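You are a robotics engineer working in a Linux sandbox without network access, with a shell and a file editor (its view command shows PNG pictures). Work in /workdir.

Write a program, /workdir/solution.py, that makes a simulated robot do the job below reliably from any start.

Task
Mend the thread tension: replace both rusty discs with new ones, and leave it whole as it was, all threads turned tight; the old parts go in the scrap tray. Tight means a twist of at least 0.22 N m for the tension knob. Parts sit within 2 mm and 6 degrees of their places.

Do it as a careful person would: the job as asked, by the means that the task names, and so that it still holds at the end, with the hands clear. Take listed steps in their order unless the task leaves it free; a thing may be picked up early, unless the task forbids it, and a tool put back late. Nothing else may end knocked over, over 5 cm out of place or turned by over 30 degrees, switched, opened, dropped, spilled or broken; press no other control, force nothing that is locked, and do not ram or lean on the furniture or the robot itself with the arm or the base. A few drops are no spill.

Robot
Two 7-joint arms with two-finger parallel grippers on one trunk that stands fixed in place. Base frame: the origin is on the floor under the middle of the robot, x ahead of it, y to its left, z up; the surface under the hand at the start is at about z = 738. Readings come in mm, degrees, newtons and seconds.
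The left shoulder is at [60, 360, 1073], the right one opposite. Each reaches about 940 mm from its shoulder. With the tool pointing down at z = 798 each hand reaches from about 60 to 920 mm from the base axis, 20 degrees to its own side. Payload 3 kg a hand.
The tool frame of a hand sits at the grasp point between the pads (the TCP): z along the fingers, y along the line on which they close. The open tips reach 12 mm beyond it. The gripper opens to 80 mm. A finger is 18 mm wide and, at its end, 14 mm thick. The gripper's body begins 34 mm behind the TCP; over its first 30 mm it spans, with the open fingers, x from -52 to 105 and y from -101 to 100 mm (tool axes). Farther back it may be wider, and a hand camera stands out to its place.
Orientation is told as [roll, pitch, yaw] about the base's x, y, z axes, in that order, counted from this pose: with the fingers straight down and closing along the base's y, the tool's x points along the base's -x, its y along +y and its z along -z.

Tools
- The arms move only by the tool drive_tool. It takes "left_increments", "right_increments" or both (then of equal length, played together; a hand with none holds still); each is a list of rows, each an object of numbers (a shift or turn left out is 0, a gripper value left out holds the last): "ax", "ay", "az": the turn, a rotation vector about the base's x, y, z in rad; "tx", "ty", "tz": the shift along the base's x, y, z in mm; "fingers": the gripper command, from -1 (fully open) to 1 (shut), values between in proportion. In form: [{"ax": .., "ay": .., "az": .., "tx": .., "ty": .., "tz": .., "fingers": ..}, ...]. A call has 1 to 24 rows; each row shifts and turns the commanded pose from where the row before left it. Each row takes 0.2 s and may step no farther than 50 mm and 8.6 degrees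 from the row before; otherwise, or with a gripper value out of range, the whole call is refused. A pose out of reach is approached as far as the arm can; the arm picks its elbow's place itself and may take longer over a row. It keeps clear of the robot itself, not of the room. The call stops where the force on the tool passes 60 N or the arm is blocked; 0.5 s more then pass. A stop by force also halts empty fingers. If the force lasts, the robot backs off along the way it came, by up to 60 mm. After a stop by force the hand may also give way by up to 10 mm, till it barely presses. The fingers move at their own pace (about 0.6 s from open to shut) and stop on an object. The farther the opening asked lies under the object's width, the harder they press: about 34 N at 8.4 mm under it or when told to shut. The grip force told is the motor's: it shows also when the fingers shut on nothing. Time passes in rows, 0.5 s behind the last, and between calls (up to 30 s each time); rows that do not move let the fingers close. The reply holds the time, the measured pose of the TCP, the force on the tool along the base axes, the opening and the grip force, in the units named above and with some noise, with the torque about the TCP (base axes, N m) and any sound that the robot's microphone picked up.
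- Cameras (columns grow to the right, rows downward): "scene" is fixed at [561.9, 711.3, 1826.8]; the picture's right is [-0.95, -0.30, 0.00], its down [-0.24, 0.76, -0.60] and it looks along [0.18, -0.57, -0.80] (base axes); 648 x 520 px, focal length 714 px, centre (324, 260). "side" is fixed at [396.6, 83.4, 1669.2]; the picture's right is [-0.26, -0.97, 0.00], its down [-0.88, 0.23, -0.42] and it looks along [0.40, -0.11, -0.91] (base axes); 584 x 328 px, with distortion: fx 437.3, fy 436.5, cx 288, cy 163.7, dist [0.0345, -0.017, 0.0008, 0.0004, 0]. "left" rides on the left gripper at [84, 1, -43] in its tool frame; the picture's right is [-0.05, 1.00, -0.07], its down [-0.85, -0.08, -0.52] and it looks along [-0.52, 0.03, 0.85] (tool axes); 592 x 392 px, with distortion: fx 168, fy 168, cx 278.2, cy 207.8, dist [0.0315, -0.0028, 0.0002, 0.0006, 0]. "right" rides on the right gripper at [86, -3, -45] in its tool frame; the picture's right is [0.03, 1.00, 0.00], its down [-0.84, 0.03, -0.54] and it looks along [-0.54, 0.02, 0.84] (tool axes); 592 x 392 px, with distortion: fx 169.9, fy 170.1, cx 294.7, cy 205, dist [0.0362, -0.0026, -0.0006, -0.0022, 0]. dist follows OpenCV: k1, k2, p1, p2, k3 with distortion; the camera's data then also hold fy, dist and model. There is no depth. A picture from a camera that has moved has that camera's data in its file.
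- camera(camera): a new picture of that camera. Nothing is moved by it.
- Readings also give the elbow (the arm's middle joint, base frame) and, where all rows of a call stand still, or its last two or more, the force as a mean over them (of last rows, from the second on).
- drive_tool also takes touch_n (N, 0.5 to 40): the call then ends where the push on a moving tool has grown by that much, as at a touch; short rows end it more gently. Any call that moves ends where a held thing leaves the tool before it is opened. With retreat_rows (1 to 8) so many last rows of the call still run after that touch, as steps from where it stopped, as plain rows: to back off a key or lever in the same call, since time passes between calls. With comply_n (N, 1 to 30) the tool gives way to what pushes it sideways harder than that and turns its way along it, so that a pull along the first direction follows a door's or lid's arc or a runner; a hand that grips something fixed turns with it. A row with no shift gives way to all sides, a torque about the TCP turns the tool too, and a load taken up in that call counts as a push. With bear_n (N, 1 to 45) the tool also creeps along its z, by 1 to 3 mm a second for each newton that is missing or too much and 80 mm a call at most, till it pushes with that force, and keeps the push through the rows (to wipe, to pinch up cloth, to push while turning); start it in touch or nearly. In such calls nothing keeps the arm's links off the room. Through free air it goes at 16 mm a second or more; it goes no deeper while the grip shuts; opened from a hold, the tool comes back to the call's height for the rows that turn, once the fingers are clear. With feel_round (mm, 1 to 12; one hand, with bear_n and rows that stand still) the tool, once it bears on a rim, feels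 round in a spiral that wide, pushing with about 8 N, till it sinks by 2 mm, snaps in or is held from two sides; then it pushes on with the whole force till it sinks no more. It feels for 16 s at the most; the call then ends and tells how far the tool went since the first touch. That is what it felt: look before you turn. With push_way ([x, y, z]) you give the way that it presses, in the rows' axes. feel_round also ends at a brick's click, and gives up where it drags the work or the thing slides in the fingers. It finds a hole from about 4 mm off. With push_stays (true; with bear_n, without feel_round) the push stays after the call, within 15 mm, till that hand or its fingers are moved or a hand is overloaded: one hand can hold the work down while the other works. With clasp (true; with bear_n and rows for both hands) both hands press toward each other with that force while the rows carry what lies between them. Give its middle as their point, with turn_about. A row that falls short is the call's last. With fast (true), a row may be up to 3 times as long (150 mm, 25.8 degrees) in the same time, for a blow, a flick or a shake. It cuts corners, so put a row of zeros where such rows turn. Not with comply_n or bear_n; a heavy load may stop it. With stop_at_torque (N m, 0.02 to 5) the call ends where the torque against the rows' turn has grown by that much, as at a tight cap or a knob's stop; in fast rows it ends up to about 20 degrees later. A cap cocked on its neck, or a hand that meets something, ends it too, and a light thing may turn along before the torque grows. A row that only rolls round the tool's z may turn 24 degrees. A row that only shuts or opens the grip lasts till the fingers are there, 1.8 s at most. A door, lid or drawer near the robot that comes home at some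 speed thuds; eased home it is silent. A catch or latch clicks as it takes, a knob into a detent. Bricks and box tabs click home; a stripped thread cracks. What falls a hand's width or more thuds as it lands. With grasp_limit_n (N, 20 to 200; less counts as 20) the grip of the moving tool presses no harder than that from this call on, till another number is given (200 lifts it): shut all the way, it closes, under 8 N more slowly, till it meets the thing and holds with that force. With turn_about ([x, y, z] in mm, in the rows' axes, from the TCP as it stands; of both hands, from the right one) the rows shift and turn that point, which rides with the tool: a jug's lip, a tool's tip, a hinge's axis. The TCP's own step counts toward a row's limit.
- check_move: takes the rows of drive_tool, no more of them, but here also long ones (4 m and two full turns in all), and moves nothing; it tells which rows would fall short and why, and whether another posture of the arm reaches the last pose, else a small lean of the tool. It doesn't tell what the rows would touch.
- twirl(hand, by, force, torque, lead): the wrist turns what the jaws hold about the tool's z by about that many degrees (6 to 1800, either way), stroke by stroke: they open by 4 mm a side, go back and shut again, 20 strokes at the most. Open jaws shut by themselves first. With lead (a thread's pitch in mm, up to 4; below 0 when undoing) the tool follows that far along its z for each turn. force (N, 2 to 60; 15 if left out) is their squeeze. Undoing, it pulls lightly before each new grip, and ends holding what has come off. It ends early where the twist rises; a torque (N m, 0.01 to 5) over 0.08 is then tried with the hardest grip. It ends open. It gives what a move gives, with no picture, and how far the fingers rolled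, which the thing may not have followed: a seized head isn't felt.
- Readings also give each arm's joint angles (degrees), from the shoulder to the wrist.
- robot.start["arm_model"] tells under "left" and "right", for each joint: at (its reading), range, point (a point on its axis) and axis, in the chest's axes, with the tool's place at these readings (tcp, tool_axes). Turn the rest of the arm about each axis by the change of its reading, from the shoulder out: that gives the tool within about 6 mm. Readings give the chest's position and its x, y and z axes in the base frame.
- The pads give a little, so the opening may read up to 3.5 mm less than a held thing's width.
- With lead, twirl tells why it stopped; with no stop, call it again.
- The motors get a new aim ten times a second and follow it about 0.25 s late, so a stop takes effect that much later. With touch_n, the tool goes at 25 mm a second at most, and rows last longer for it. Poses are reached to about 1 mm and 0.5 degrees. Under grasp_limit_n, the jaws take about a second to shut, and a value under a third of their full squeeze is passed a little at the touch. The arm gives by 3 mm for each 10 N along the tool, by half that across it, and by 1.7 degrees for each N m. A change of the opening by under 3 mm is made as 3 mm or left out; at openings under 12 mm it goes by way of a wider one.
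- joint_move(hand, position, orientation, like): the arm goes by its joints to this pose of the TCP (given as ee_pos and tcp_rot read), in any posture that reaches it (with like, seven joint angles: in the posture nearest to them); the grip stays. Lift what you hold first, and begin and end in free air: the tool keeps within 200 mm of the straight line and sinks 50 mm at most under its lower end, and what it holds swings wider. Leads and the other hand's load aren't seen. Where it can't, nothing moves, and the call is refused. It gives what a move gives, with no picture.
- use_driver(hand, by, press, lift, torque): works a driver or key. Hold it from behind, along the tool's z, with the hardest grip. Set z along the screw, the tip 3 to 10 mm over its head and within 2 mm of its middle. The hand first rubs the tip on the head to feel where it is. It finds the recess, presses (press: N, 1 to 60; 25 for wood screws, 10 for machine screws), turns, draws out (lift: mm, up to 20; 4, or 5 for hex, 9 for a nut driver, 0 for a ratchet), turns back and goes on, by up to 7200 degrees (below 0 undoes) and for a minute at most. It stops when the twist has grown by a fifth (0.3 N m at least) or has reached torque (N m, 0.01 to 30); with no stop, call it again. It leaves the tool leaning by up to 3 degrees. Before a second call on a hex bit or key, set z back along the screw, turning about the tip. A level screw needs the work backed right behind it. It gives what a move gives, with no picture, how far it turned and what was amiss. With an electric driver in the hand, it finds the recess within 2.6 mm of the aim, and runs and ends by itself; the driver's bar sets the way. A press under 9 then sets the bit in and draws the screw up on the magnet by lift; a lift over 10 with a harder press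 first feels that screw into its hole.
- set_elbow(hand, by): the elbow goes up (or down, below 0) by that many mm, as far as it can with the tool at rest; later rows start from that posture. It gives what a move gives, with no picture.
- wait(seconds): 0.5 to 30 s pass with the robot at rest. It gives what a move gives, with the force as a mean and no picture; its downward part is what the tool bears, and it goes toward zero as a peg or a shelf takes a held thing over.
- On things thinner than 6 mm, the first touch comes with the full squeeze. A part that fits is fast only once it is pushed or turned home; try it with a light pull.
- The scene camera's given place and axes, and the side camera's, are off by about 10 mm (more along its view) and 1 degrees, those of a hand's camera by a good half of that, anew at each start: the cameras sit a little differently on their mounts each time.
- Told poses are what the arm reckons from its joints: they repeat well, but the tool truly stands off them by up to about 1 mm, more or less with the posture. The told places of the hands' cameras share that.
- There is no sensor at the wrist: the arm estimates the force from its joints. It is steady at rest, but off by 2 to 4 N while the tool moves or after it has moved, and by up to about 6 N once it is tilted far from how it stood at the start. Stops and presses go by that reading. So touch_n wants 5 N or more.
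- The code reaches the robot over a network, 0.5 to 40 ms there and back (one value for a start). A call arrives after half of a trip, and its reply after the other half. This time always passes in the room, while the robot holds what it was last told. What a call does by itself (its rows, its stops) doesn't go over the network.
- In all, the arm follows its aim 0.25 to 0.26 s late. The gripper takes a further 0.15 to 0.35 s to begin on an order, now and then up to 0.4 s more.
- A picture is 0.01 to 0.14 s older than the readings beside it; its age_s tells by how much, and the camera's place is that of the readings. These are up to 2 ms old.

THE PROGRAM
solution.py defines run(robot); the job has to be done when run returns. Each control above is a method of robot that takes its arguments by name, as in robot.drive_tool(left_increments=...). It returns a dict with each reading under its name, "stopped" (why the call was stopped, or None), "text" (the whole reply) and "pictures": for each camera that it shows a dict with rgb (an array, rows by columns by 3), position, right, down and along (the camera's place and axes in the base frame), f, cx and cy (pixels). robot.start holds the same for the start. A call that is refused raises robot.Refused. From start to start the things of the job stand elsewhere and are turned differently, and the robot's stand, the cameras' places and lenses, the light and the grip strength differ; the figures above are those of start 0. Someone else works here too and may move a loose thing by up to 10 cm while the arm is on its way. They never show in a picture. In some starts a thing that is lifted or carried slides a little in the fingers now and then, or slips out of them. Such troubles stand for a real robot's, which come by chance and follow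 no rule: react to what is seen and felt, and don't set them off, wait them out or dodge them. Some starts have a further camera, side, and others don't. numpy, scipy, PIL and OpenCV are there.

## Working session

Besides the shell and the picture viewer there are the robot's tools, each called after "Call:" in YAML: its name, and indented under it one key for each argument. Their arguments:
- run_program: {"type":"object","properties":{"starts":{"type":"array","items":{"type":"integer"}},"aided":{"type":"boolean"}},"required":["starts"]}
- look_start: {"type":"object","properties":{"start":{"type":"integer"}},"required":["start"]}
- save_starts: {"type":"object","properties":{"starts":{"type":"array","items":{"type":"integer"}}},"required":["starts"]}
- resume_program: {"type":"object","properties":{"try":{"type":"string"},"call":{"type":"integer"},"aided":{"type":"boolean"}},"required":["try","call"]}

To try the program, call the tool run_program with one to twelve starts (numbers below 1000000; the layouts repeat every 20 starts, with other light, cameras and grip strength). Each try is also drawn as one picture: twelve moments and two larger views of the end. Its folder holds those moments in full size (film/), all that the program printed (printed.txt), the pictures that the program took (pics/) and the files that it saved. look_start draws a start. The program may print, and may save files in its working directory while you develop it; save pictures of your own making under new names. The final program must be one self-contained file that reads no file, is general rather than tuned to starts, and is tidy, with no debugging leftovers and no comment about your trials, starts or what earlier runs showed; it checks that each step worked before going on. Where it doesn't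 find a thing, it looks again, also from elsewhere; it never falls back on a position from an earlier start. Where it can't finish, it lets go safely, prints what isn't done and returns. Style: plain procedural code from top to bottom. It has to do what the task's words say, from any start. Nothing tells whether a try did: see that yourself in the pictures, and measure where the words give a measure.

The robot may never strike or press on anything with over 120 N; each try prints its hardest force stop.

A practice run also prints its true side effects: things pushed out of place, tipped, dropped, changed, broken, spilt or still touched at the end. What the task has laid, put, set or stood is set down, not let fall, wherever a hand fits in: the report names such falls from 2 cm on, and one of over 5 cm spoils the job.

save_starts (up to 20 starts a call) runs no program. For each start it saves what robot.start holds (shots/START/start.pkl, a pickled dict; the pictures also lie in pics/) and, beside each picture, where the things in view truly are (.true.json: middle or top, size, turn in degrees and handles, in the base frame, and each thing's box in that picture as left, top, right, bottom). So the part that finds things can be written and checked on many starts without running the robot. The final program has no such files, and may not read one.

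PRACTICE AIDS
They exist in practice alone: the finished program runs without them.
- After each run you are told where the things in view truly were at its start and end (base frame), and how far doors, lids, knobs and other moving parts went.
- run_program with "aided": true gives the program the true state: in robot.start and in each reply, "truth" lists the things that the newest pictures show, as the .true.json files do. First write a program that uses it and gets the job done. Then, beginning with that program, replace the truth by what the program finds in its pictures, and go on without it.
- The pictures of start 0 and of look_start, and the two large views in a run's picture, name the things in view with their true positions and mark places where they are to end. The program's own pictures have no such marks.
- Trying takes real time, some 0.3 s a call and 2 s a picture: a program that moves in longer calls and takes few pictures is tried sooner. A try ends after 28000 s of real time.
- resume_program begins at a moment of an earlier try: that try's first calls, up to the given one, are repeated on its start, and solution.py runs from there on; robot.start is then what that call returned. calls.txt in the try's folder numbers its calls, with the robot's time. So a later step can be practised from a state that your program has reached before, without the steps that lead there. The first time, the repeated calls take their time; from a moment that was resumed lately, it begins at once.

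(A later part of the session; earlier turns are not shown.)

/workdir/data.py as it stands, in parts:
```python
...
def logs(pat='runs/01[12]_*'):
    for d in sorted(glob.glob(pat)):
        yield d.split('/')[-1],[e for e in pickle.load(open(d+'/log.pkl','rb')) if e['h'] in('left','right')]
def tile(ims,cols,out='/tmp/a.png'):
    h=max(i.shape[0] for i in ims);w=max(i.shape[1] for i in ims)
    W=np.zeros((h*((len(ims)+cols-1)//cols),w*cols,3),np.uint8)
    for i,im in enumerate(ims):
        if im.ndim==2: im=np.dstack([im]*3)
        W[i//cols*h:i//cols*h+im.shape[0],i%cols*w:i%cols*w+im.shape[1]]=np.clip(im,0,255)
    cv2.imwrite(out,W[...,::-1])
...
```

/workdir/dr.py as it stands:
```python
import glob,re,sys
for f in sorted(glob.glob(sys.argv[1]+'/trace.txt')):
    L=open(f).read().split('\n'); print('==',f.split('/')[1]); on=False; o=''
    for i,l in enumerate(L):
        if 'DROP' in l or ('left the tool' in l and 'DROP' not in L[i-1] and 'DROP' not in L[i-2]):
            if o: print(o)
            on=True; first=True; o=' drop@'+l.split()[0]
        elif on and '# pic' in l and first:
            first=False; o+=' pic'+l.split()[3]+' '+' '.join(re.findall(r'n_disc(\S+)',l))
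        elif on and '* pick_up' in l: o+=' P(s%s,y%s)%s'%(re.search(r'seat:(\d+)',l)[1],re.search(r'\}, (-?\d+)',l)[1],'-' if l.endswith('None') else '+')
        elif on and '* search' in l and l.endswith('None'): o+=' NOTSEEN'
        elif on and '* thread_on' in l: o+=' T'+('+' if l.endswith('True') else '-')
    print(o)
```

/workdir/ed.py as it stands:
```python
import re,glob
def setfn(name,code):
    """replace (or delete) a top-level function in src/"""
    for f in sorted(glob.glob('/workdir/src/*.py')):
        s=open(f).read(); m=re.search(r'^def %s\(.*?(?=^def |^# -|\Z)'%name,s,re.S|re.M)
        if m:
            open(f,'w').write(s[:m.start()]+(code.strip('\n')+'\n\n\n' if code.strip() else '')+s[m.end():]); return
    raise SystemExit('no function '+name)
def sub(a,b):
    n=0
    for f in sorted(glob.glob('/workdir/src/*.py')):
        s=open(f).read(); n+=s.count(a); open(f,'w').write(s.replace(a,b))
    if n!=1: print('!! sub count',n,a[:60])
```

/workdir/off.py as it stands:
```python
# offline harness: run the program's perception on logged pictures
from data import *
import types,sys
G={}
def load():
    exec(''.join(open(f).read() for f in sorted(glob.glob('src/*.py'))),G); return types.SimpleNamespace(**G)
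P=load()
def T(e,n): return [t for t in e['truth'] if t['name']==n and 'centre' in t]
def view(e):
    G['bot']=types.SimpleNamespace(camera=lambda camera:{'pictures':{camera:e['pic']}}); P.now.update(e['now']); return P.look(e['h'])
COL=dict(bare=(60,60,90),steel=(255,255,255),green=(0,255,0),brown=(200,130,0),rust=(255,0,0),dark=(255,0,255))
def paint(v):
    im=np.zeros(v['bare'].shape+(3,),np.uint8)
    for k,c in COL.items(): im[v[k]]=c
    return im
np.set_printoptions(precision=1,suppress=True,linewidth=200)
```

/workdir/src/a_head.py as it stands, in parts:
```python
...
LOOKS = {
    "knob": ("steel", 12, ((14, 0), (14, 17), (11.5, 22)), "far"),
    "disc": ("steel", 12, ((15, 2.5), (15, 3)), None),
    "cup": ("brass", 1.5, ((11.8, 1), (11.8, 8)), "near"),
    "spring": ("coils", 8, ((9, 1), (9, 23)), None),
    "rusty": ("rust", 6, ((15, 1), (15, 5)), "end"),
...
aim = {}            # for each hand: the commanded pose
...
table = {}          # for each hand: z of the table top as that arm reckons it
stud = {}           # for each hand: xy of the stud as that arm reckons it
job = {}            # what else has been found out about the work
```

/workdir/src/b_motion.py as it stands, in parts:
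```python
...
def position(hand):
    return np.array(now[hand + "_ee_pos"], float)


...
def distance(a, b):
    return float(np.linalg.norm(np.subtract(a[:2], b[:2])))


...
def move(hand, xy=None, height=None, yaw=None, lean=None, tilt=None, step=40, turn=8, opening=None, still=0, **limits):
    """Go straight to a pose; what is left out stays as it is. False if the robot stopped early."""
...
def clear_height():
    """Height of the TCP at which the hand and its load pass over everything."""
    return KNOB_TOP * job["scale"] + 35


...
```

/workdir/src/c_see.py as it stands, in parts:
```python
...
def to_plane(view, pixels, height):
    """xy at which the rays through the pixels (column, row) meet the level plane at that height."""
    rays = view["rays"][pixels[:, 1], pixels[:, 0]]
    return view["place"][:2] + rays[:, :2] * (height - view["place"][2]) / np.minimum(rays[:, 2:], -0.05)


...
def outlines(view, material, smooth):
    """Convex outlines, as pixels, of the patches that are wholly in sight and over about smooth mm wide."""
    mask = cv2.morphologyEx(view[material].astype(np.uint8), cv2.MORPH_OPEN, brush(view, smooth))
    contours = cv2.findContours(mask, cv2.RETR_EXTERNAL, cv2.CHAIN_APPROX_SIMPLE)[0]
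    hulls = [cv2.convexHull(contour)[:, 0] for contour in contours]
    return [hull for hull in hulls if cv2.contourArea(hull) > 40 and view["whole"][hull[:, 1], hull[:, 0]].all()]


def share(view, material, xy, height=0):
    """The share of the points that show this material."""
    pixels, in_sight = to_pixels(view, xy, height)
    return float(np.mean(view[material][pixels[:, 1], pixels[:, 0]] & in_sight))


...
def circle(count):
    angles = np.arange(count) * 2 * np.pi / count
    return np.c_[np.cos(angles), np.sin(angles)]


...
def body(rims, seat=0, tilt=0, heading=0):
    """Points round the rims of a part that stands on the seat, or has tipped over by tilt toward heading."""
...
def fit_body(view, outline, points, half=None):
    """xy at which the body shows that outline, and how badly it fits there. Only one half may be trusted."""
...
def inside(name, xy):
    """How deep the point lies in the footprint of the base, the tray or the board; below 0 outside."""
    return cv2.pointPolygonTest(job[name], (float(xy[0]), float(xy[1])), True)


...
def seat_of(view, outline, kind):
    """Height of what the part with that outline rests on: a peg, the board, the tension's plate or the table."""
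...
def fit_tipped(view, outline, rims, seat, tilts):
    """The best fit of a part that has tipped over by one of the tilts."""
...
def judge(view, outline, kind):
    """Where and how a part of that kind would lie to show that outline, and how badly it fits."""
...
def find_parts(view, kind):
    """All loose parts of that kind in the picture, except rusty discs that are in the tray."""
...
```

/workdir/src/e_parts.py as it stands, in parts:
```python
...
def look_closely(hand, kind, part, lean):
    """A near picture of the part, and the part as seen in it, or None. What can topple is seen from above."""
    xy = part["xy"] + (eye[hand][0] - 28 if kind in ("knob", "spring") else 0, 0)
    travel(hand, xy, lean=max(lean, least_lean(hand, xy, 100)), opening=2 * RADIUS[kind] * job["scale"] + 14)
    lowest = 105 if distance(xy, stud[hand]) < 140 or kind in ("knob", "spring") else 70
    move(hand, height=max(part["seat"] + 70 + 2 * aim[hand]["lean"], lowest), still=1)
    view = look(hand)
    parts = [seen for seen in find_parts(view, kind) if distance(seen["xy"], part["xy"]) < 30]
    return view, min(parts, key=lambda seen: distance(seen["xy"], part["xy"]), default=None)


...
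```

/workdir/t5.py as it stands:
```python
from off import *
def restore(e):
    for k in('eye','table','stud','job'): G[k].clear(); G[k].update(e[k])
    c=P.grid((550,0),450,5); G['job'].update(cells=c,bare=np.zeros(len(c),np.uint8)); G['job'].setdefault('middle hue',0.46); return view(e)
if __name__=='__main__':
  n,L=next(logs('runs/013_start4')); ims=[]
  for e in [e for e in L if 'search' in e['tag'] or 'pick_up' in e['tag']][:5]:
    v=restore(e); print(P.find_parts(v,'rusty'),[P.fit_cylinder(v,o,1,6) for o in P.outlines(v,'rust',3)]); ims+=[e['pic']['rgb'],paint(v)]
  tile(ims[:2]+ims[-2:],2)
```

Call:
run_program:
  starts: [236,237,238,239,240,242,243,247]
  aided: true

```text
start 236: the program ran to its end; ended at 803 s after 513 calls; force stops 1, the hardest at 96 N; side effects: none; picture: runs/049_start236/film.png
truly, at the start (base frame, mm): tension disc middle [636.0, -126.0, 765.0], turned -87.0 degrees; tension disc middle [665.0, -189.0, 765.0], turned 127.0 degrees; spring cup middle [756.0, 4.0, 816.0], turned -100.0 degrees; tension spring middle [756.0, 4.0, 828.0], turned -100.0 degrees; tension knob middle [756.0, 4.0, 852.0], turned -100.0 degrees; rusty disc middle [756.0, 4.0, 805.0], turned -100.0 degrees; rusty disc middle [756.0, 4.0, 809.0], turned -100.0 degrees; scrap tray top [748.0, 223.0, 747.0], turned -70.0 degrees; peg board middle [650.0, -158.0, 758.0], turned -65.0 degrees; scrap tray middle [748.0, 223.0, 756.0], turned -70.0 degrees
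truly, at the end (base frame, mm): 
Stopped: the disc was not found
Not done: the tension is not whole and tight with two new discs.

start 237: the program ran to its end; ended at 926 s after 634 calls; force stops 0; side effects: none; picture: runs/049_start237/film.png
truly, at the start (base frame, mm): tension disc middle [674.0, -162.0, 761.0], turned 63.0 degrees; tension disc middle [633.0, -221.0, 761.0], turned 82.0 degrees; spring cup middle [672.0, -31.0, 814.0], turned -97.0 degrees; tension spring middle [672.0, -31.0, 827.0], turned -97.0 degrees; tension knob middle [672.0, -31.0, 853.0], turned -50.0 degrees; rusty disc middle [672.0, -31.0, 803.0], turned -97.0 degrees; rusty disc middle [672.0, -31.0, 807.0], turned -97.0 degrees; scrap tray top [753.0, 173.0, 742.0], turned -46.0 degrees; peg board middle [654.0, -192.0, 752.0], turned -124.0 degrees; scrap tray middle [753.0, 173.0, 750.0], turned -46.0 degrees
truly, at the end (base frame, mm): tension disc middle [663.0, -219.0, 750.0], turned 73.0 degrees; tension disc middle [708.0, -164.0, 750.0], turned 30.0 degrees; spring cup middle [489.0, -29.0, 743.0], turned -97.0 degrees; tension spring middle [489.0, -28.0, 756.0], turned -97.0 degrees; tension knob middle [490.0, 51.0, 750.0], turned 45.0 degrees; rusty disc middle [748.0, 171.0, 744.0], turned -97.0 degrees; rusty disc middle [754.0, 171.0, 748.0], turned -98.0 degrees; scrap tray top [753.0, 173.0, 742.0], turned -46.0 degrees
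Stopped: the disc could not be picked up
Not done: the tension is not whole and tight with two new discs.

start 238: the program ran to its end; ended at 688 s after 421 calls; force stops 0; side effects: none; picture: runs/049_start238/film.png
truly, at the start (base frame, mm): tension disc middle [582.0, -224.0, 756.0], turned -52.0 degrees; tension disc middle [613.0, -292.0, 756.0], turned 96.0 degrees; spring cup middle [674.0, -66.0, 810.0], turned -84.0 degrees; tension spring middle [674.0, -66.0, 823.0], turned -84.0 degrees; tension knob middle [674.0, -66.0, 851.0], turned -146.0 degrees; rusty disc middle [674.0, -66.0, 798.0], turned -84.0 degrees; rusty disc middle [674.0, -66.0, 803.0], turned -84.0 degrees; scrap tray top [634.0, 147.0, 736.0], turned -104.0 degrees; scrap tray middle [634.0, 147.0, 744.0], turned -104.0 degrees; peg board middle [598.0, -258.0, 747.0], turned -65.0 degrees; leaflet middle [899.0, -25.0, 859.0], turned -89.0 degrees
truly, at the end (base frame, mm): tension disc middle [674.0, -66.0, 798.0], turned 8.0 degrees; tension disc middle [674.0, -66.0, 803.0], turned 157.0 degrees; spring cup middle [496.0, -65.0, 737.0], turned -84.0 degrees; tension spring middle [496.0, -65.0, 750.0], turned -84.0 degrees; tension knob middle [496.0, 15.0, 744.0], turned 125.0 degrees; rusty disc middle [641.0, 146.0, 738.0], turned -84.0 degrees; rusty disc middle [641.0, 147.0, 742.0], turned -84.0 degrees; scrap tray top [635.0, 148.0, 736.0], turned -104.0 degrees; peg board middle [598.0, -259.0, 747.0], turned -65.0 degrees
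Stopped: discs ok
Not done: the tension is not whole and tight with two new discs.

start 239: the program ran to its end; ended at 817 s after 525 calls; force stops 0; side effects: none; picture: runs/049_start239/film.png
truly, at the start (base frame, mm): tension disc middle [667.0, -298.0, 762.0], turned -106.0 degrees; tension disc middle [651.0, -363.0, 762.0], turned 72.0 degrees; spring cup middle [775.0, -122.0, 810.0], turned -90.0 degrees; tension spring middle [775.0, -122.0, 823.0], turned -90.0 degrees; tension knob middle [775.0, -122.0, 847.0], turned -123.0 degrees; rusty disc middle [775.0, -122.0, 800.0], turned -90.0 degrees; rusty disc middle [775.0, -122.0, 804.0], turned -90.0 degrees; scrap tray top [742.0, 125.0, 745.0], turned -104.0 degrees; scrap tray middle [742.0, 125.0, 753.0], turned -104.0 degrees; peg board middle [659.0, -330.0, 754.0], turned -104.0 degrees
truly, at the end (base frame, mm): tension disc middle [623.0, -383.0, 752.0], turned -106.0 degrees; tension disc middle [645.0, -369.0, 764.0], turned 87.0 degrees; spring cup middle [595.0, -121.0, 745.0], turned -90.0 degrees; tension spring middle [595.0, -121.0, 757.0], turned -92.0 degrees; tension knob middle [595.0, -40.0, 752.0], turned -34.0 degrees; rusty disc middle [737.0, 118.0, 747.0], turned -66.0 degrees; rusty disc middle [736.0, 118.0, 751.0], turned -66.0 degrees; scrap tray top [743.0, 125.0, 745.0], turned -104.0 degrees; peg board middle [659.0, -332.0, 754.0], turned -105.0 degrees
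Stopped: the disc could not be picked up
Not done: the tension is not whole and tight with two new discs.

start 240: the program ran to its end; ended at 1262 s after 784 calls; force stops 0; side effects: none; picture: runs/049_start240/film.png
truly, at the start (base frame, mm): tension disc middle [782.0, -177.0, 759.0], turned -93.0 degrees; tension disc middle [790.0, -243.0, 759.0], turned 113.0 degrees; spring cup middle [770.0, 15.0, 806.0], turned -103.0 degrees; tension spring middle [770.0, 15.0, 818.0], turned -103.0 degrees; tension knob middle [770.0, 15.0, 841.0], turned 68.0 degrees; rusty disc middle [770.0, 15.0, 796.0], turned -103.0 degrees; rusty disc middle [770.0, 15.0, 800.0], turned -103.0 degrees; scrap tray top [761.0, 198.0, 742.0], turned -133.0 degrees; peg board middle [786.0, -210.0, 751.0], turned -83.0 degrees; scrap tray middle [761.0, 198.0, 750.0], turned -133.0 degrees
truly, at the end (base frame, mm): tension disc middle [771.0, 14.0, 796.0], turned 155.0 degrees; tension disc middle [785.0, -209.0, 749.0], turned 113.0 degrees; spring cup middle [591.0, 15.0, 742.0], turned -104.0 degrees; tension spring middle [591.0, 15.0, 754.0], turned -103.0 degrees; tension knob middle [590.0, 95.0, 749.0], turned 165.0 degrees; rusty disc middle [766.0, 198.0, 744.0], turned -104.0 degrees; rusty disc middle [766.0, 198.0, 747.0], turned -105.0 degrees; scrap tray top [762.0, 195.0, 742.0], turned -133.0 degrees; ratchet strap middle [389.0, -793.0, 753.0], turned -103.0 degrees
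Stopped: the disc could not be picked up
Not done: the tension is not whole and tight with two new discs.

start 242: the program ran to its end; ended at 569 s after 328 calls; force stops 0; side effects: none; picture: runs/049_start242/film.png
truly, at the start (base frame, mm): tension disc middle [789.0, -115.0, 752.0], turned 79.0 degrees; tension disc middle [771.0, -179.0, 752.0], turned 79.0 degrees; spring cup middle [713.0, 101.0, 800.0], turned -83.0 degrees; tension spring middle [713.0, 101.0, 812.0], turned -83.0 degrees; tension knob middle [713.0, 101.0, 836.0], turned -13.0 degrees; rusty disc middle [713.0, 101.0, 790.0], turned -83.0 degrees; rusty disc middle [713.0, 101.0, 794.0], turned -83.0 degrees; scrap tray top [683.0, 275.0, 735.0], turned -53.0 degrees; scrap tray middle [683.0, 275.0, 743.0], turned -53.0 degrees; peg board middle [780.0, -148.0, 744.0], turned -106.0 degrees; leaflet middle [947.0, 230.0, 863.0], turned -79.0 degrees
truly, at the end (base frame, mm): tension disc middle [714.0, 101.0, 790.0], turned 80.0 degrees; tension disc middle [713.0, 101.0, 794.0], turned -82.0 degrees; spring cup middle [535.0, 99.0, 735.0], turned -83.0 degrees; tension spring middle [535.0, 98.0, 747.0], turned -82.0 degrees; tension knob middle [518.0, 191.0, 742.0], turned -111.0 degrees; rusty disc middle [690.0, 275.0, 737.0], turned -84.0 degrees; rusty disc middle [691.0, 275.0, 741.0], turned -83.0 degrees; scrap tray top [683.0, 275.0, 735.0], turned -53.0 degrees; scrap tray middle [683.0, 275.0, 743.0], turned -53.0 degrees
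Stopped: discs ok
Not done: the tension is not whole and tight with two new discs.

start 243: the program ran to its end; ended at 923 s after 533 calls; force stops 0; side effects: none; picture: runs/049_start243/film.png
truly, at the start (base frame, mm): tension disc middle [697.0, -162.0, 759.0], turned -56.0 degrees; tension disc middle [747.0, -215.0, 759.0], turned -63.0 degrees; spring cup middle [728.0, 58.0, 811.0], turned -79.0 degrees; tension spring middle [728.0, 58.0, 824.0], turned -79.0 degrees; tension knob middle [728.0, 58.0, 849.0], turned -79.0 degrees; rusty disc middle [728.0, 58.0, 800.0], turned -79.0 degrees; rusty disc middle [728.0, 58.0, 804.0], turned -79.0 degrees; scrap tray top [590.0, 205.0, 740.0], turned -74.0 degrees; scrap tray middle [590.0, 205.0, 747.0], turned -74.0 degrees; peg board middle [722.0, -189.0, 750.0], turned -47.0 degrees
truly, at the end (base frame, mm): 
Stopped: discs ok
Not done: the tension is not whole and tight with two new discs.

start 247: the program ran to its end; ended at 467 s after 270 calls; force stops 0; side effects: none; picture: runs/049_start247/film.png
truly, at the start (base frame, mm): tension disc middle [723.0, 148.0, 757.0], turned -58.0 degrees; tension disc middle [697.0, 216.0, 757.0], turned 120.0 degrees; spring cup middle [742.0, -100.0, 809.0], turned -91.0 degrees; tension spring middle [742.0, -100.0, 822.0], turned -91.0 degrees; tension knob middle [742.0, -100.0, 848.0], turned -118.0 degrees; rusty disc middle [742.0, -100.0, 798.0], turned -91.0 degrees; rusty disc middle [742.0, -100.0, 802.0], turned -91.0 degrees; scrap tray top [626.0, -252.0, 738.0], turned 52.0 degrees; scrap tray middle [626.0, -252.0, 747.0], turned 52.0 degrees; leaflet middle [928.0,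 -143.0, 869.0], turned -93.0 degrees; peg board middle [709.0, 182.0, 749.0], turned 111.0 degrees
truly, at the end (base frame, mm): tension disc middle [789.0, -92.0, 743.0], turned -16.0 degrees; tension disc middle [742.0, -100.0, 798.0], turned 122.0 degrees; spring cup middle [561.0, -100.0, 739.0], turned -91.0 degrees; tension spring middle [561.0, -100.0, 752.0], turned -91.0 degrees; tension knob middle [560.0, -20.0, 746.0], turned -29.0 degrees; rusty disc middle [629.0, -252.0, 740.0], turned -91.0 degrees; rusty disc middle [630.0, -252.0, 745.0], turned -91.0 degrees; scrap tray top [627.0, -252.0, 738.0], turned 52.0 degrees; scrap tray middle [627.0, -252.0, 747.0], turned 52.0 degrees
Stopped: the disc was not found
Not done: the tension is not whole and tight with two new discs.
```

```bash
cd /workdir && python dr.py 'runs/049*'
```

```text
== 049_start236
 drop@353.7 pic22 [755,32,792] [665,-189,765] P(s20,y0)+
 drop@397.2 pic24 [755,32,792] [612,-70,746]180 P(s0,y-30)+
 drop@446.6 pic26 [755,32,792] [598,-161,746]180 P(s0,y10)+
 drop@489.7
 drop@489.7 pic28 [755,32,792] [610,-170,751]159 P(s0,y10)- P(s0,y40)- P(s0,y10)- P(s0,y-20)- P(s0,y40)- P(s0,y70)- P(s0,y-50)- P(s0,y10)+
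 drop@671.2 pic44  P(s47,y-80)+ T+ NOTSEEN
== 049_start237
 drop@364.5 pic26 [674,-162,761] [669,0,789]180 P(s21,y0)+
 drop@402.2 pic28 [676,-3,793] [669,0,789]180 P(s49,y-90)+
 drop@470.6 pic36  P(s49,y-80)+
 drop@532.1 pic44 [666,-78,789] [708,-164,750]180 P(s49,y80)+
 drop@601.4 pic54 [663,-219,750] [708,-164,750]180
== 049_start238
 drop@341.8 pic22 [663,-37,784] [614,-292,756] P(s21,y0)+
 drop@378.2 pic24 [663,-37,784] [604,-330,745] P(s10,y30)+
 drop@422.2 pic26 [663,-37,784] [552,-216,745] P(s10,y0)+
 drop@465.1 pic28 [663,-37,784] [594,-257,745] P(s10,y-40)+
 drop@509.0 pic30 [663,-37,784] [672,-107,784]180 P(s50,y-60)+ T+ P(s50,y80)+ T+
== 049_start239
 drop@345.7 pic22 [623,-383,752] [645,-369,764]53
== 049_start240
 drop@361.5 pic22 [753,-8,784] [790,-244,759] P(s18,y0)+
 drop@414.9 pic24 [753,-8,784] [785,-209,749] P(s44,y50)+
 drop@509.1 pic34 [755,-18,784] [785,-209,749] P(s44,y60)+ T+
== 049_start242
 drop@353.5 pic22 [789,-115,752] [543,152,733] P(s19,y0)+ T+ P(s0,y-20)+
 drop@475.3 pic27 [714,101,790] [711,189,733]180 P(s0,y-80)+ T+
== 049_start243
 drop@427.5 pic24 [729,58,800] [737,24,787] P(s49,y90)+
 drop@523.6 pic32 [729,58,800] [723,92,787] P(s49,y-80)+
 drop@610.6 pic40 [729,58,800] [740,-191,748]180 P(s10,y-50)+
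 drop@660.6 pic42 [729,58,800] [734,8,787]180 P(s49,y80)+
 drop@801.1 pic58 [728,58,800] [740,90,787]180 P(s49,y-90)+ T+
== 049_start247
 drop@403.8 pic24 [789,-92,743]158 [742,-100,798] NOTSEEN
```

```bash
cd /workdir && grep -B5 -A1 "passed its limit" runs/049_start236/trace.txt | cut -c1-175; cat > t31.py <<'P'
from t5 import *
import sys
ims=[]
for a in sys.argv[2:]:
    n,i=a.split(':'); _,L=next(logs(sys.argv[1]+n)); i=int(i)
    while not L[i]['tag'].startswith('look'): i+=1
    e=L[i]; v=restore(e); im=e['pic']['rgb'].copy()
    for o in P.outlines(v,'steel',12):
        j=P.judge(v,o,'disc')
        if P.inside('board',j['xy'])>-25: cv2.polylines(im,[o],True,(255,0,0)); print(n,i,np.round(j['xy']),round(j['seat']),round(j['misfit'],1),j['heading'])
    ims+=[im[:220,100:500],paint(v)[:220,100:500]]
tile(ims,4)
P
python t31.py runs/049_start 237:54 237:56 239:22 239:24 240:24 240:44
```

```text
716.6 * find_parts ({view}, disc) -> ({xy:[752.7  32.5] seat:47.21 misfit:2 upright:True heading:None})
716.6 * search (disc, ()) -> {xy:[752.7  32.5] seat:47.21 misfit:2 upright:True heading:None}
717.7   r park<travel<look_closely 2 [755.5   3.9 200.4] e [-0.2  0.4  0.4] [0.0, 0.2, 0.0] F [-0.5, 0.5, -2.2] Tz -0.32 g 60.0
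722.0   r park<travel<look_closely 15 [ 420.5 -448.9  300.5] e [0.5 1.1 0.5] [-0.1, 0.3, 0.0] F [-1.4, -0.1, -2.0] Tz -0.23 g 60.0
725.9   l travel<look_closely<fetch 17 [753.   32.  156.4] e [ 0.3 -0.5  0.8] [-0.2, 0.0, 0.0] F [1.3, 0.4, 0.2] Tz -0.01 g 45.8
726.9   l look_closely<fetch<fit 2 [752.5  32.5 120.4] e [-0.2 -0.   3.2] [-0.3, 0.4, -0.1] F [-0.3, 1.2, 2.7] Tz 0.15 g 45.6 STOP stopped in row 2 (left hand): the force on t
726.9 # pic 51 left look_closely<fetch<fit
237 55 [ 662. -230.] 11 4.5 None
237 55 [ 661. -212.] 11 4.8 None
237 57 [ 707. -157.] 11 4.7 None
237 57 [ 708. -174.] 11 4.2 None
237 57 [ 662. -222.] 11 0.4 None
```

View /tmp/a.png

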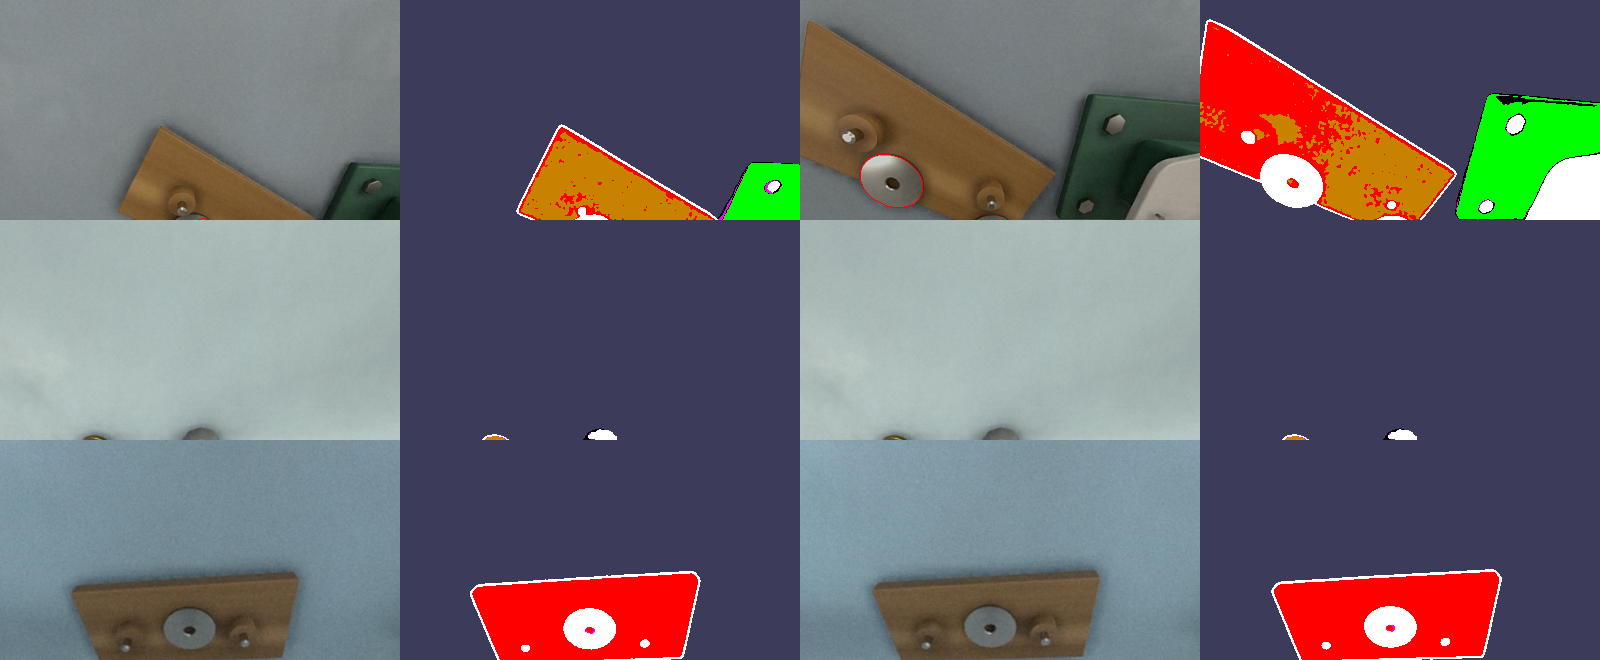

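```bash
cd /workdir && python - <<'P'
from ed import *
sub('''    lowest = 105 if distance(xy, stud[hand]) < 140 or kind in ("knob", "spring") else 70
    move(hand, height=max(part["seat"] + 70 + 2 * aim[hand]["lean"], lowest), still=1)
''','''    lowest = 105 if distance(xy, stud[hand]) < 140 or kind in ("knob", "spring") else 70
    if distance(xy, stud[hand]) < 80:
        lowest = clear_height() - 15
    move(hand, height=max(part["seat"] + 70 + 2 * aim[hand]["lean"], lowest), still=1)
''')
P
cat > t32.py <<'P'
from t5 import *
import sys,multiprocessing as mp,collections
def f(d):
    n,L=next(logs(d)); o=[]
    for i,e in enumerate(L[:60]):
        if not e['stud'] or not e['tag'].endswith('fetch<fit'): continue
        ts=T(e,'tension disc')
        if len(ts)<2: continue
        v=restore(e)
        for sm in (12,9,7,5):
            G['LOOKS']['disc']=('steel',sm)+G['LOOKS']['disc'][2:]
            F=P.find_parts(v,'disc')
            for t in ts:
                h=(t['centre'][2]-P.table[e['h']])/P.job['scale']; c=np.array(t['centre'][:2])
                if h>40 or P.distance(c,v['place'])>1.1*v['place'][2] or P.share(v,'whole',c+22*P.circle(12),h)<1: continue
                k='tilt' if t['tilt'] not in(0,180) else 'peg' if h>17 else 'board' if h>8 else 'table'
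                g=[x for x in F if P.distance(x['xy'],c)<15]
                close=e['tag'][:4]=='look' and P.distance(c,P.position(e['h']))<15
                o.append((sm,k,close,(P.distance(g[0]['xy'],c),g[0]['upright']) if g else None))
            for x in F:
                if min(P.distance(x['xy'],t['centre']) for t in ts)>15:
                    w=min((t for t in e['truth'] if 'centre' in t),key=lambda t:P.distance(t['centre'],x['xy']))
                    o.append((sm,'FP '+w['name'][-5:],e['tag'][:4]=='look' and P.distance(x['xy'],P.position(e['h']))<30,None))
    return o
with mp.Pool(6) as p: R=sum(p.map(f,sorted(glob.glob('runs/04[789]*')+glob.glob('runs/05*')+glob.glob('runs/032*'))),[])
C=collections.defaultdict(list)
for sm,k,c,r in R: C[k,c,sm].append(r)
last=None
for key in sorted(C):
    v=C[key]; g=[x for x in v if x]
    if key[:2]!=last: print('\n',key[:2],end=': '); last=key[:2]
    print(f"[{key[2]}] {len(g)}/{len(v)}",*([f"e{np.mean([x[0] for x in g]):.1f}/{max(x[0] for x in g):.1f} up{sum(x[1] for x in g)}"] if g else []),end=' ')
P
python t32.py
```

```text
 ('FP  disc', False): [5] 0/2 [7] 0/2 [9] 0/2 [12] 0/2 
 ('FP  knob', False): [5] 0/20 [7] 0/19 [9] 0/20 [12] 0/20 
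 ('FP board', False): [5] 0/17 
 ('FP g cup', False): [5] 0/1 
 ('board', False): [5] 29/47 e3.5/10.0 up28 [7] 31/47 e3.8/10.0 up30 [9] 31/47 e3.8/10.1 up30 [12] 36/47 e4.9/14.0 up35 
 ('board', True): [5] 11/15 e1.0/2.6 up11 [7] 11/15 e1.0/2.4 up11 [9] 11/15 e1.0/2.4 up11 [12] 4/15 e0.6/0.8 up4 
 ('peg', False): [5] 149/154 e1.7/4.4 up111 [7] 154/154 e1.6/4.4 up123 [9] 154/154 e1.5/4.1 up135 [12] 154/154 e1.5/4.1 up136 
 ('peg', True): [5] 75/75 e1.1/3.6 up64 [7] 75/75 e1.0/2.7 up69 [9] 75/75 e0.9/2.7 up72 [12] 75/75 e0.9/2.8 up73 
 ('table', False): [5] 47/53 e2.1/8.5 up42 [7] 49/53 e1.6/4.6 up49 [9] 50/53 e1.7/4.7 up50 [12] 50/53 e1.7/4.6 up50 
 ('table', True): [5] 39/39 e0.9/2.4 up39 [7] 39/39 e0.9/2.4 up39 [9] 39/39 e0.9/2.4 up39 [12] 39/39 e0.9/2.4 up39 
 ('tilt', False): [5] 24/60 e4.1/11.4 up10 [7] 24/60 e4.0/11.4 up10 [9] 24/60 e3.8/10.7 up9 [12] 24/60 e4.1/10.9 up10 
 ('tilt', True): [5] 6/6 e3.5/4.7 up0 [7] 6/6 e3.9/4.7 up0 [9] 6/6 e3.5/4.7 up0 [12] 6/6 e3.9/4.7 up0 
```

```bash
cd /workdir && python - <<'P'
from t5 import *
_,L=next(logs('runs/049_start236'))
tile([L[i]['pic']['rgb'] for i in (-7,-5,-3,-1)],2)
P
```

```text
(no output)
```

View /tmp/a.png

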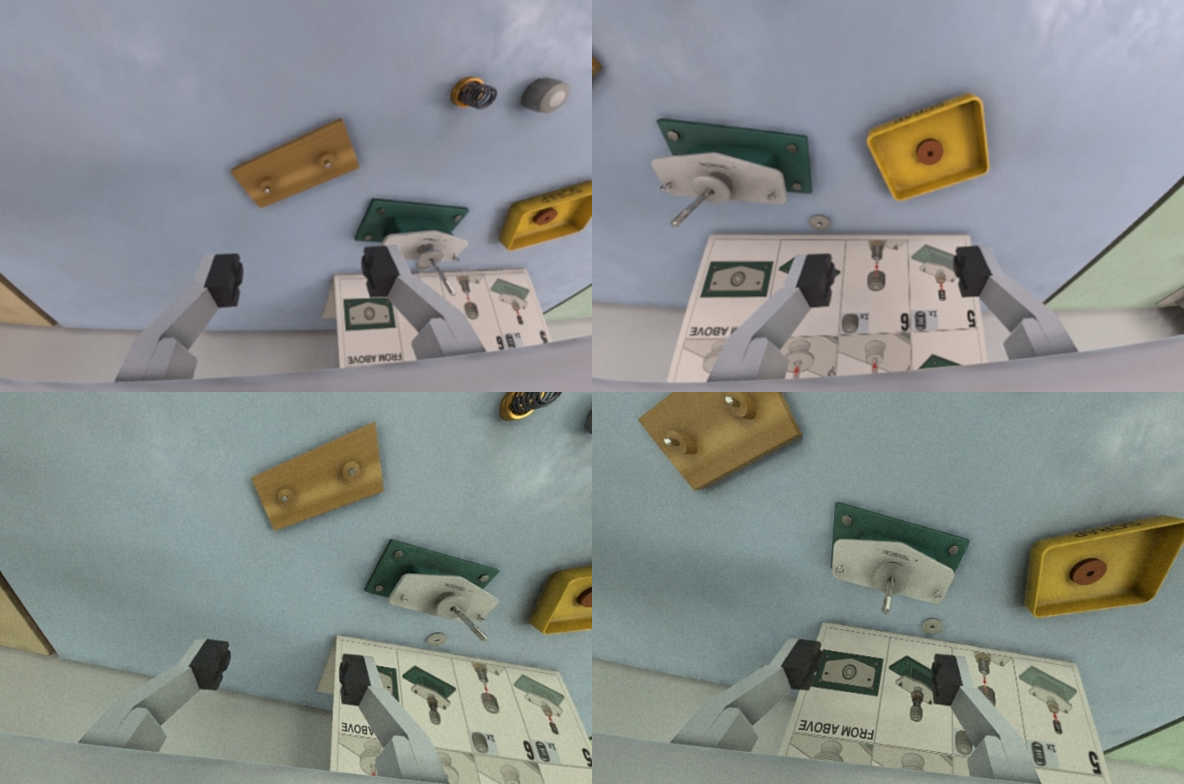

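```bash
cd /workdir && python - <<'P'
from ed import *
sub('"disc": ("steel", 12,','"disc": ("steel", 9,')
P
cat > t33.py <<'P'
from t5 import *
import sys,multiprocessing as mp,collections
def f(d):
    n,L=next(logs(d)); o=[]
    for i,e in enumerate(L[:60]):
        if not e['stud'] or not e['tag'].endswith('fetch<fit'): continue
        ts=T(e,'tension disc'); v=restore(e); rims=P.LOOKS['disc'][2]
        if not e['truth']:
            if 'left the tool' in open(d+'/trace.txt').read(): continue
            b=P.job['board']; u=max(b[1]-b[0],b[2]-b[1],key=np.linalg.norm); ts=[dict(centre=np.r_[b.mean(0)+k*u,P.table[e['h']]+22],tilt=0) for k in(-.26,.26)]
        for t in ts:
            h=(t['centre'][2]-P.table[e['h']]); c=np.array(t['centre'][:2])
            if h>40 or h<5 or P.distance(c,v['place'])>1.1*v['place'][2] or P.share(v,'whole',c+22*P.circle(12),h)<1: continue
            k='tilt%d'%(round(min(t['tilt'],180-t['tilt'])/25)*25) if t['tilt'] not in(0,180) else 'peg' if h>17 else 'board'
            close=e['tag'][:4]=='look' and P.distance(c,P.position(e['h']))<15
            O=[x for x in P.outlines(v,'steel',9) if P.distance(P.to_plane(v,x,h).mean(0),c)<14]
            for x in O:
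                seat=P.seat_of(v,x,'disc'); m=P.fit_body(v,x,P.body(rims,seat))[1]
                m2=P.fit_tipped(v,x,rims,min(seat,10),(25,40,55,70))['misfit'] if m>0.7 else m
                o.append((k,close,m,m-m2,n[9:],i,len(O)))
    return o
with mp.Pool(6) as p: R=sum(p.map(f,sorted(glob.glob('runs/04[789]*')+glob.glob('runs/033*')+glob.glob('runs/02[2369]*'))),[])
C=collections.defaultdict(list)
for r in R: C[r[:2]].append(r[2:])
for k in sorted(C):
    v=C[k]; print(k,len(v),'m',np.percentile([x[0] for x in v],[0,25,50,90,99,100]),'gain',np.percentile([x[1] for x in v],[0,25,50,90,99,100]),[x[2:] for x in sorted(v)[-3:]])
P
python t33.py
```

```text
('board', False) 41 m [0.2 0.3 0.4 5.9 6.3 6.4] gain [0.  0.  0.  1.  1.4 1.4] [('239', 48, 1), ('239', 23, 1), ('239', 29, 1)]
('board', True) 11 m [0.2 0.3 0.3 0.6 0.7 0.7] gain [-0.5  0.   0.   0.   0.   0. ] [('238', 25, 1), ('243', 41, 1), ('238', 27, 1)]
('peg', False) 302 m [0.1 0.5 0.8 1.6 2.  2.2] gain [-1.5  0.   0.   0.7  1.2  1.3] [('81', 21, 1), ('86', 19, 1), ('63', 19, 1)]
('peg', True) 153 m [0.1 0.4 0.6 1.  1.2 1.3] gain [-0.3  0.   0.   0.5  0.6  0.7] [('67', 22, 1), ('89', 22, 1), ('109', 22, 1)]
('tilt100', False) 8 m [2.6 2.9 4.5 4.9 4.9 4.9] gain [-0.3 -0.2 -0.2  0.4  0.5  0.5] [('222', 51, 1), ('222', 34, 1), ('222', 58, 1)]
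('tilt25', False) 17 m [1.  1.2 1.3 2.  2.1 2.1] gain [0.3 0.4 0.6 1.4 1.5 1.6] [('222', 48, 1), ('222', 41, 1), ('222', 32, 1)]
('tilt25', True) 5 m [2.2 2.2 2.2 2.2 2.3 2.3] gain [1.8 1.8 1.8 2.  2.1 2.1] [('222', 57, 1), ('222', 43, 1), ('222', 27, 1)]
('tilt50', False) 15 m [ 2.9  4.   6.  13.7 13.9 13.9] gain [-0.1  2.   2.6  6.2  6.4  6.4] [('239', 27, 1), ('239', 43, 1), ('239', 35, 1)]
('tilt50', True) 1 m [2.8 2.8 2.8 2.8 2.8 2.8] gain [2.1 2.1 2.1 2.1 2.1 2.1] [('222', 33, 1)]
```

```bash
cd /workdir && ls src && wc -l src/* && cat build.sh && grep -n "misfit" src/*.py
```

```text
a_head.py
b_motion.py
c_see.py
d_prepare.py
e_parts.py
f_steps.py
   53 src/a_head.py
  147 src/b_motion.py
  290 src/c_see.py
  102 src/d_prepare.py
  173 src/e_parts.py
  280 src/f_steps.py
 1045 total
#!/bin/sh
# build.sh [dev|drop]
cd /workdir
python - "$1" <<'P'
import glob,sys
s=''.join(open(f).read().rstrip('\n')+'\n\n\n' for f in sorted(glob.glob('src/*.py'))).rstrip('\n')+'\n'
if sys.argv[1] in('dev','drop','disc'): s+='\n\n'+open('dev_log.py').read()
if sys.argv[1]=='drop': s+='_NDROPS=3;_CHANCE=0.5;_ONLY=None;_AIM=0;_SPAN=(3,34)\n'+open('dev_drop.py').read()
if sys.argv[1]=='disc': s+='_NDROPS=5;_CHANCE=0;_AIM=1;_ONLY="disc";_SPAN=(8,23)\n'+open('dev_drop.py').read()
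open('solution.py','w').write(s); compile(s,'solution.py','exec')
P
src/c_see.py:133:        misfit = abs(np.log(max(box[1]) / length)) + abs(np.log(min(box[1]) / width))
src/c_see.py:135:        if misfit < least and filled and share(view, "bare", box[0] + 0.7 * length * circle(36)) > 0.3:
src/c_see.py:136:            found, least = cv2.boxPoints(box), misfit
src/c_see.py:180:        xy, misfit = fit_body(view, outline, body([(15, POST_TOP + 1), (15, DISCS_TOP - 1)]), "near")
src/c_see.py:181:        if distance(xy, near) < within and misfit < 2.5:
src/c_see.py:222:            xy, misfit = fit_body(view, outline, body(rims, seat, tilt, heading))
src/c_see.py:223:            fits.append({"xy": xy, "seat": seat, "misfit": misfit, "upright": False, "heading": heading})
src/c_see.py:224:    return min(fits, key=lambda part: part["misfit"])
src/c_see.py:231:    xy, misfit = fit_body(view, outline, body(rims, seat), half)
src/c_see.py:233:    part = tipped = {"xy": xy, "seat": seat, "misfit": misfit, "upright": True, "heading": None}
src/c_see.py:236:        part["misfit"] += 20 * max(0, redder if kind == "cup" else -redder)
src/c_see.py:238:        part["misfit"] += 0 if seat else 5 * max(0, 0.35 - hole)
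src/c_see.py:239:        if misfit > 0.8 and inside("board", xy) > -20:  # it may lean on the board or on a peg
src/c_see.py:241:            tipped["misfit"] += 0.5
src/c_see.py:246:        tipped["misfit"] *= 0.65  # a lying part fits its model less well
src/c_see.py:247:    return tipped if tipped["misfit"] < part["misfit"] else part
src/c_see.py:262:    part = {"xy": places[score.argmax()], "seat": PLATE_TOP * scale, "misfit": 2, "upright": True, "heading": None}
src/c_see.py:285:                      and part["misfit"] < judge(view, outline, rival)["misfit"] + 1)
src/c_see.py:286:        if likely and part["misfit"] < 3:
src/e_parts.py:68:        parts = sorted(find_parts(look(hand), kind), key=lambda part: part["misfit"] + distance(part["xy"], last) / 200)
src/e_parts.py:73:    return min(seen, key=lambda part: part["misfit"], default=None)
```

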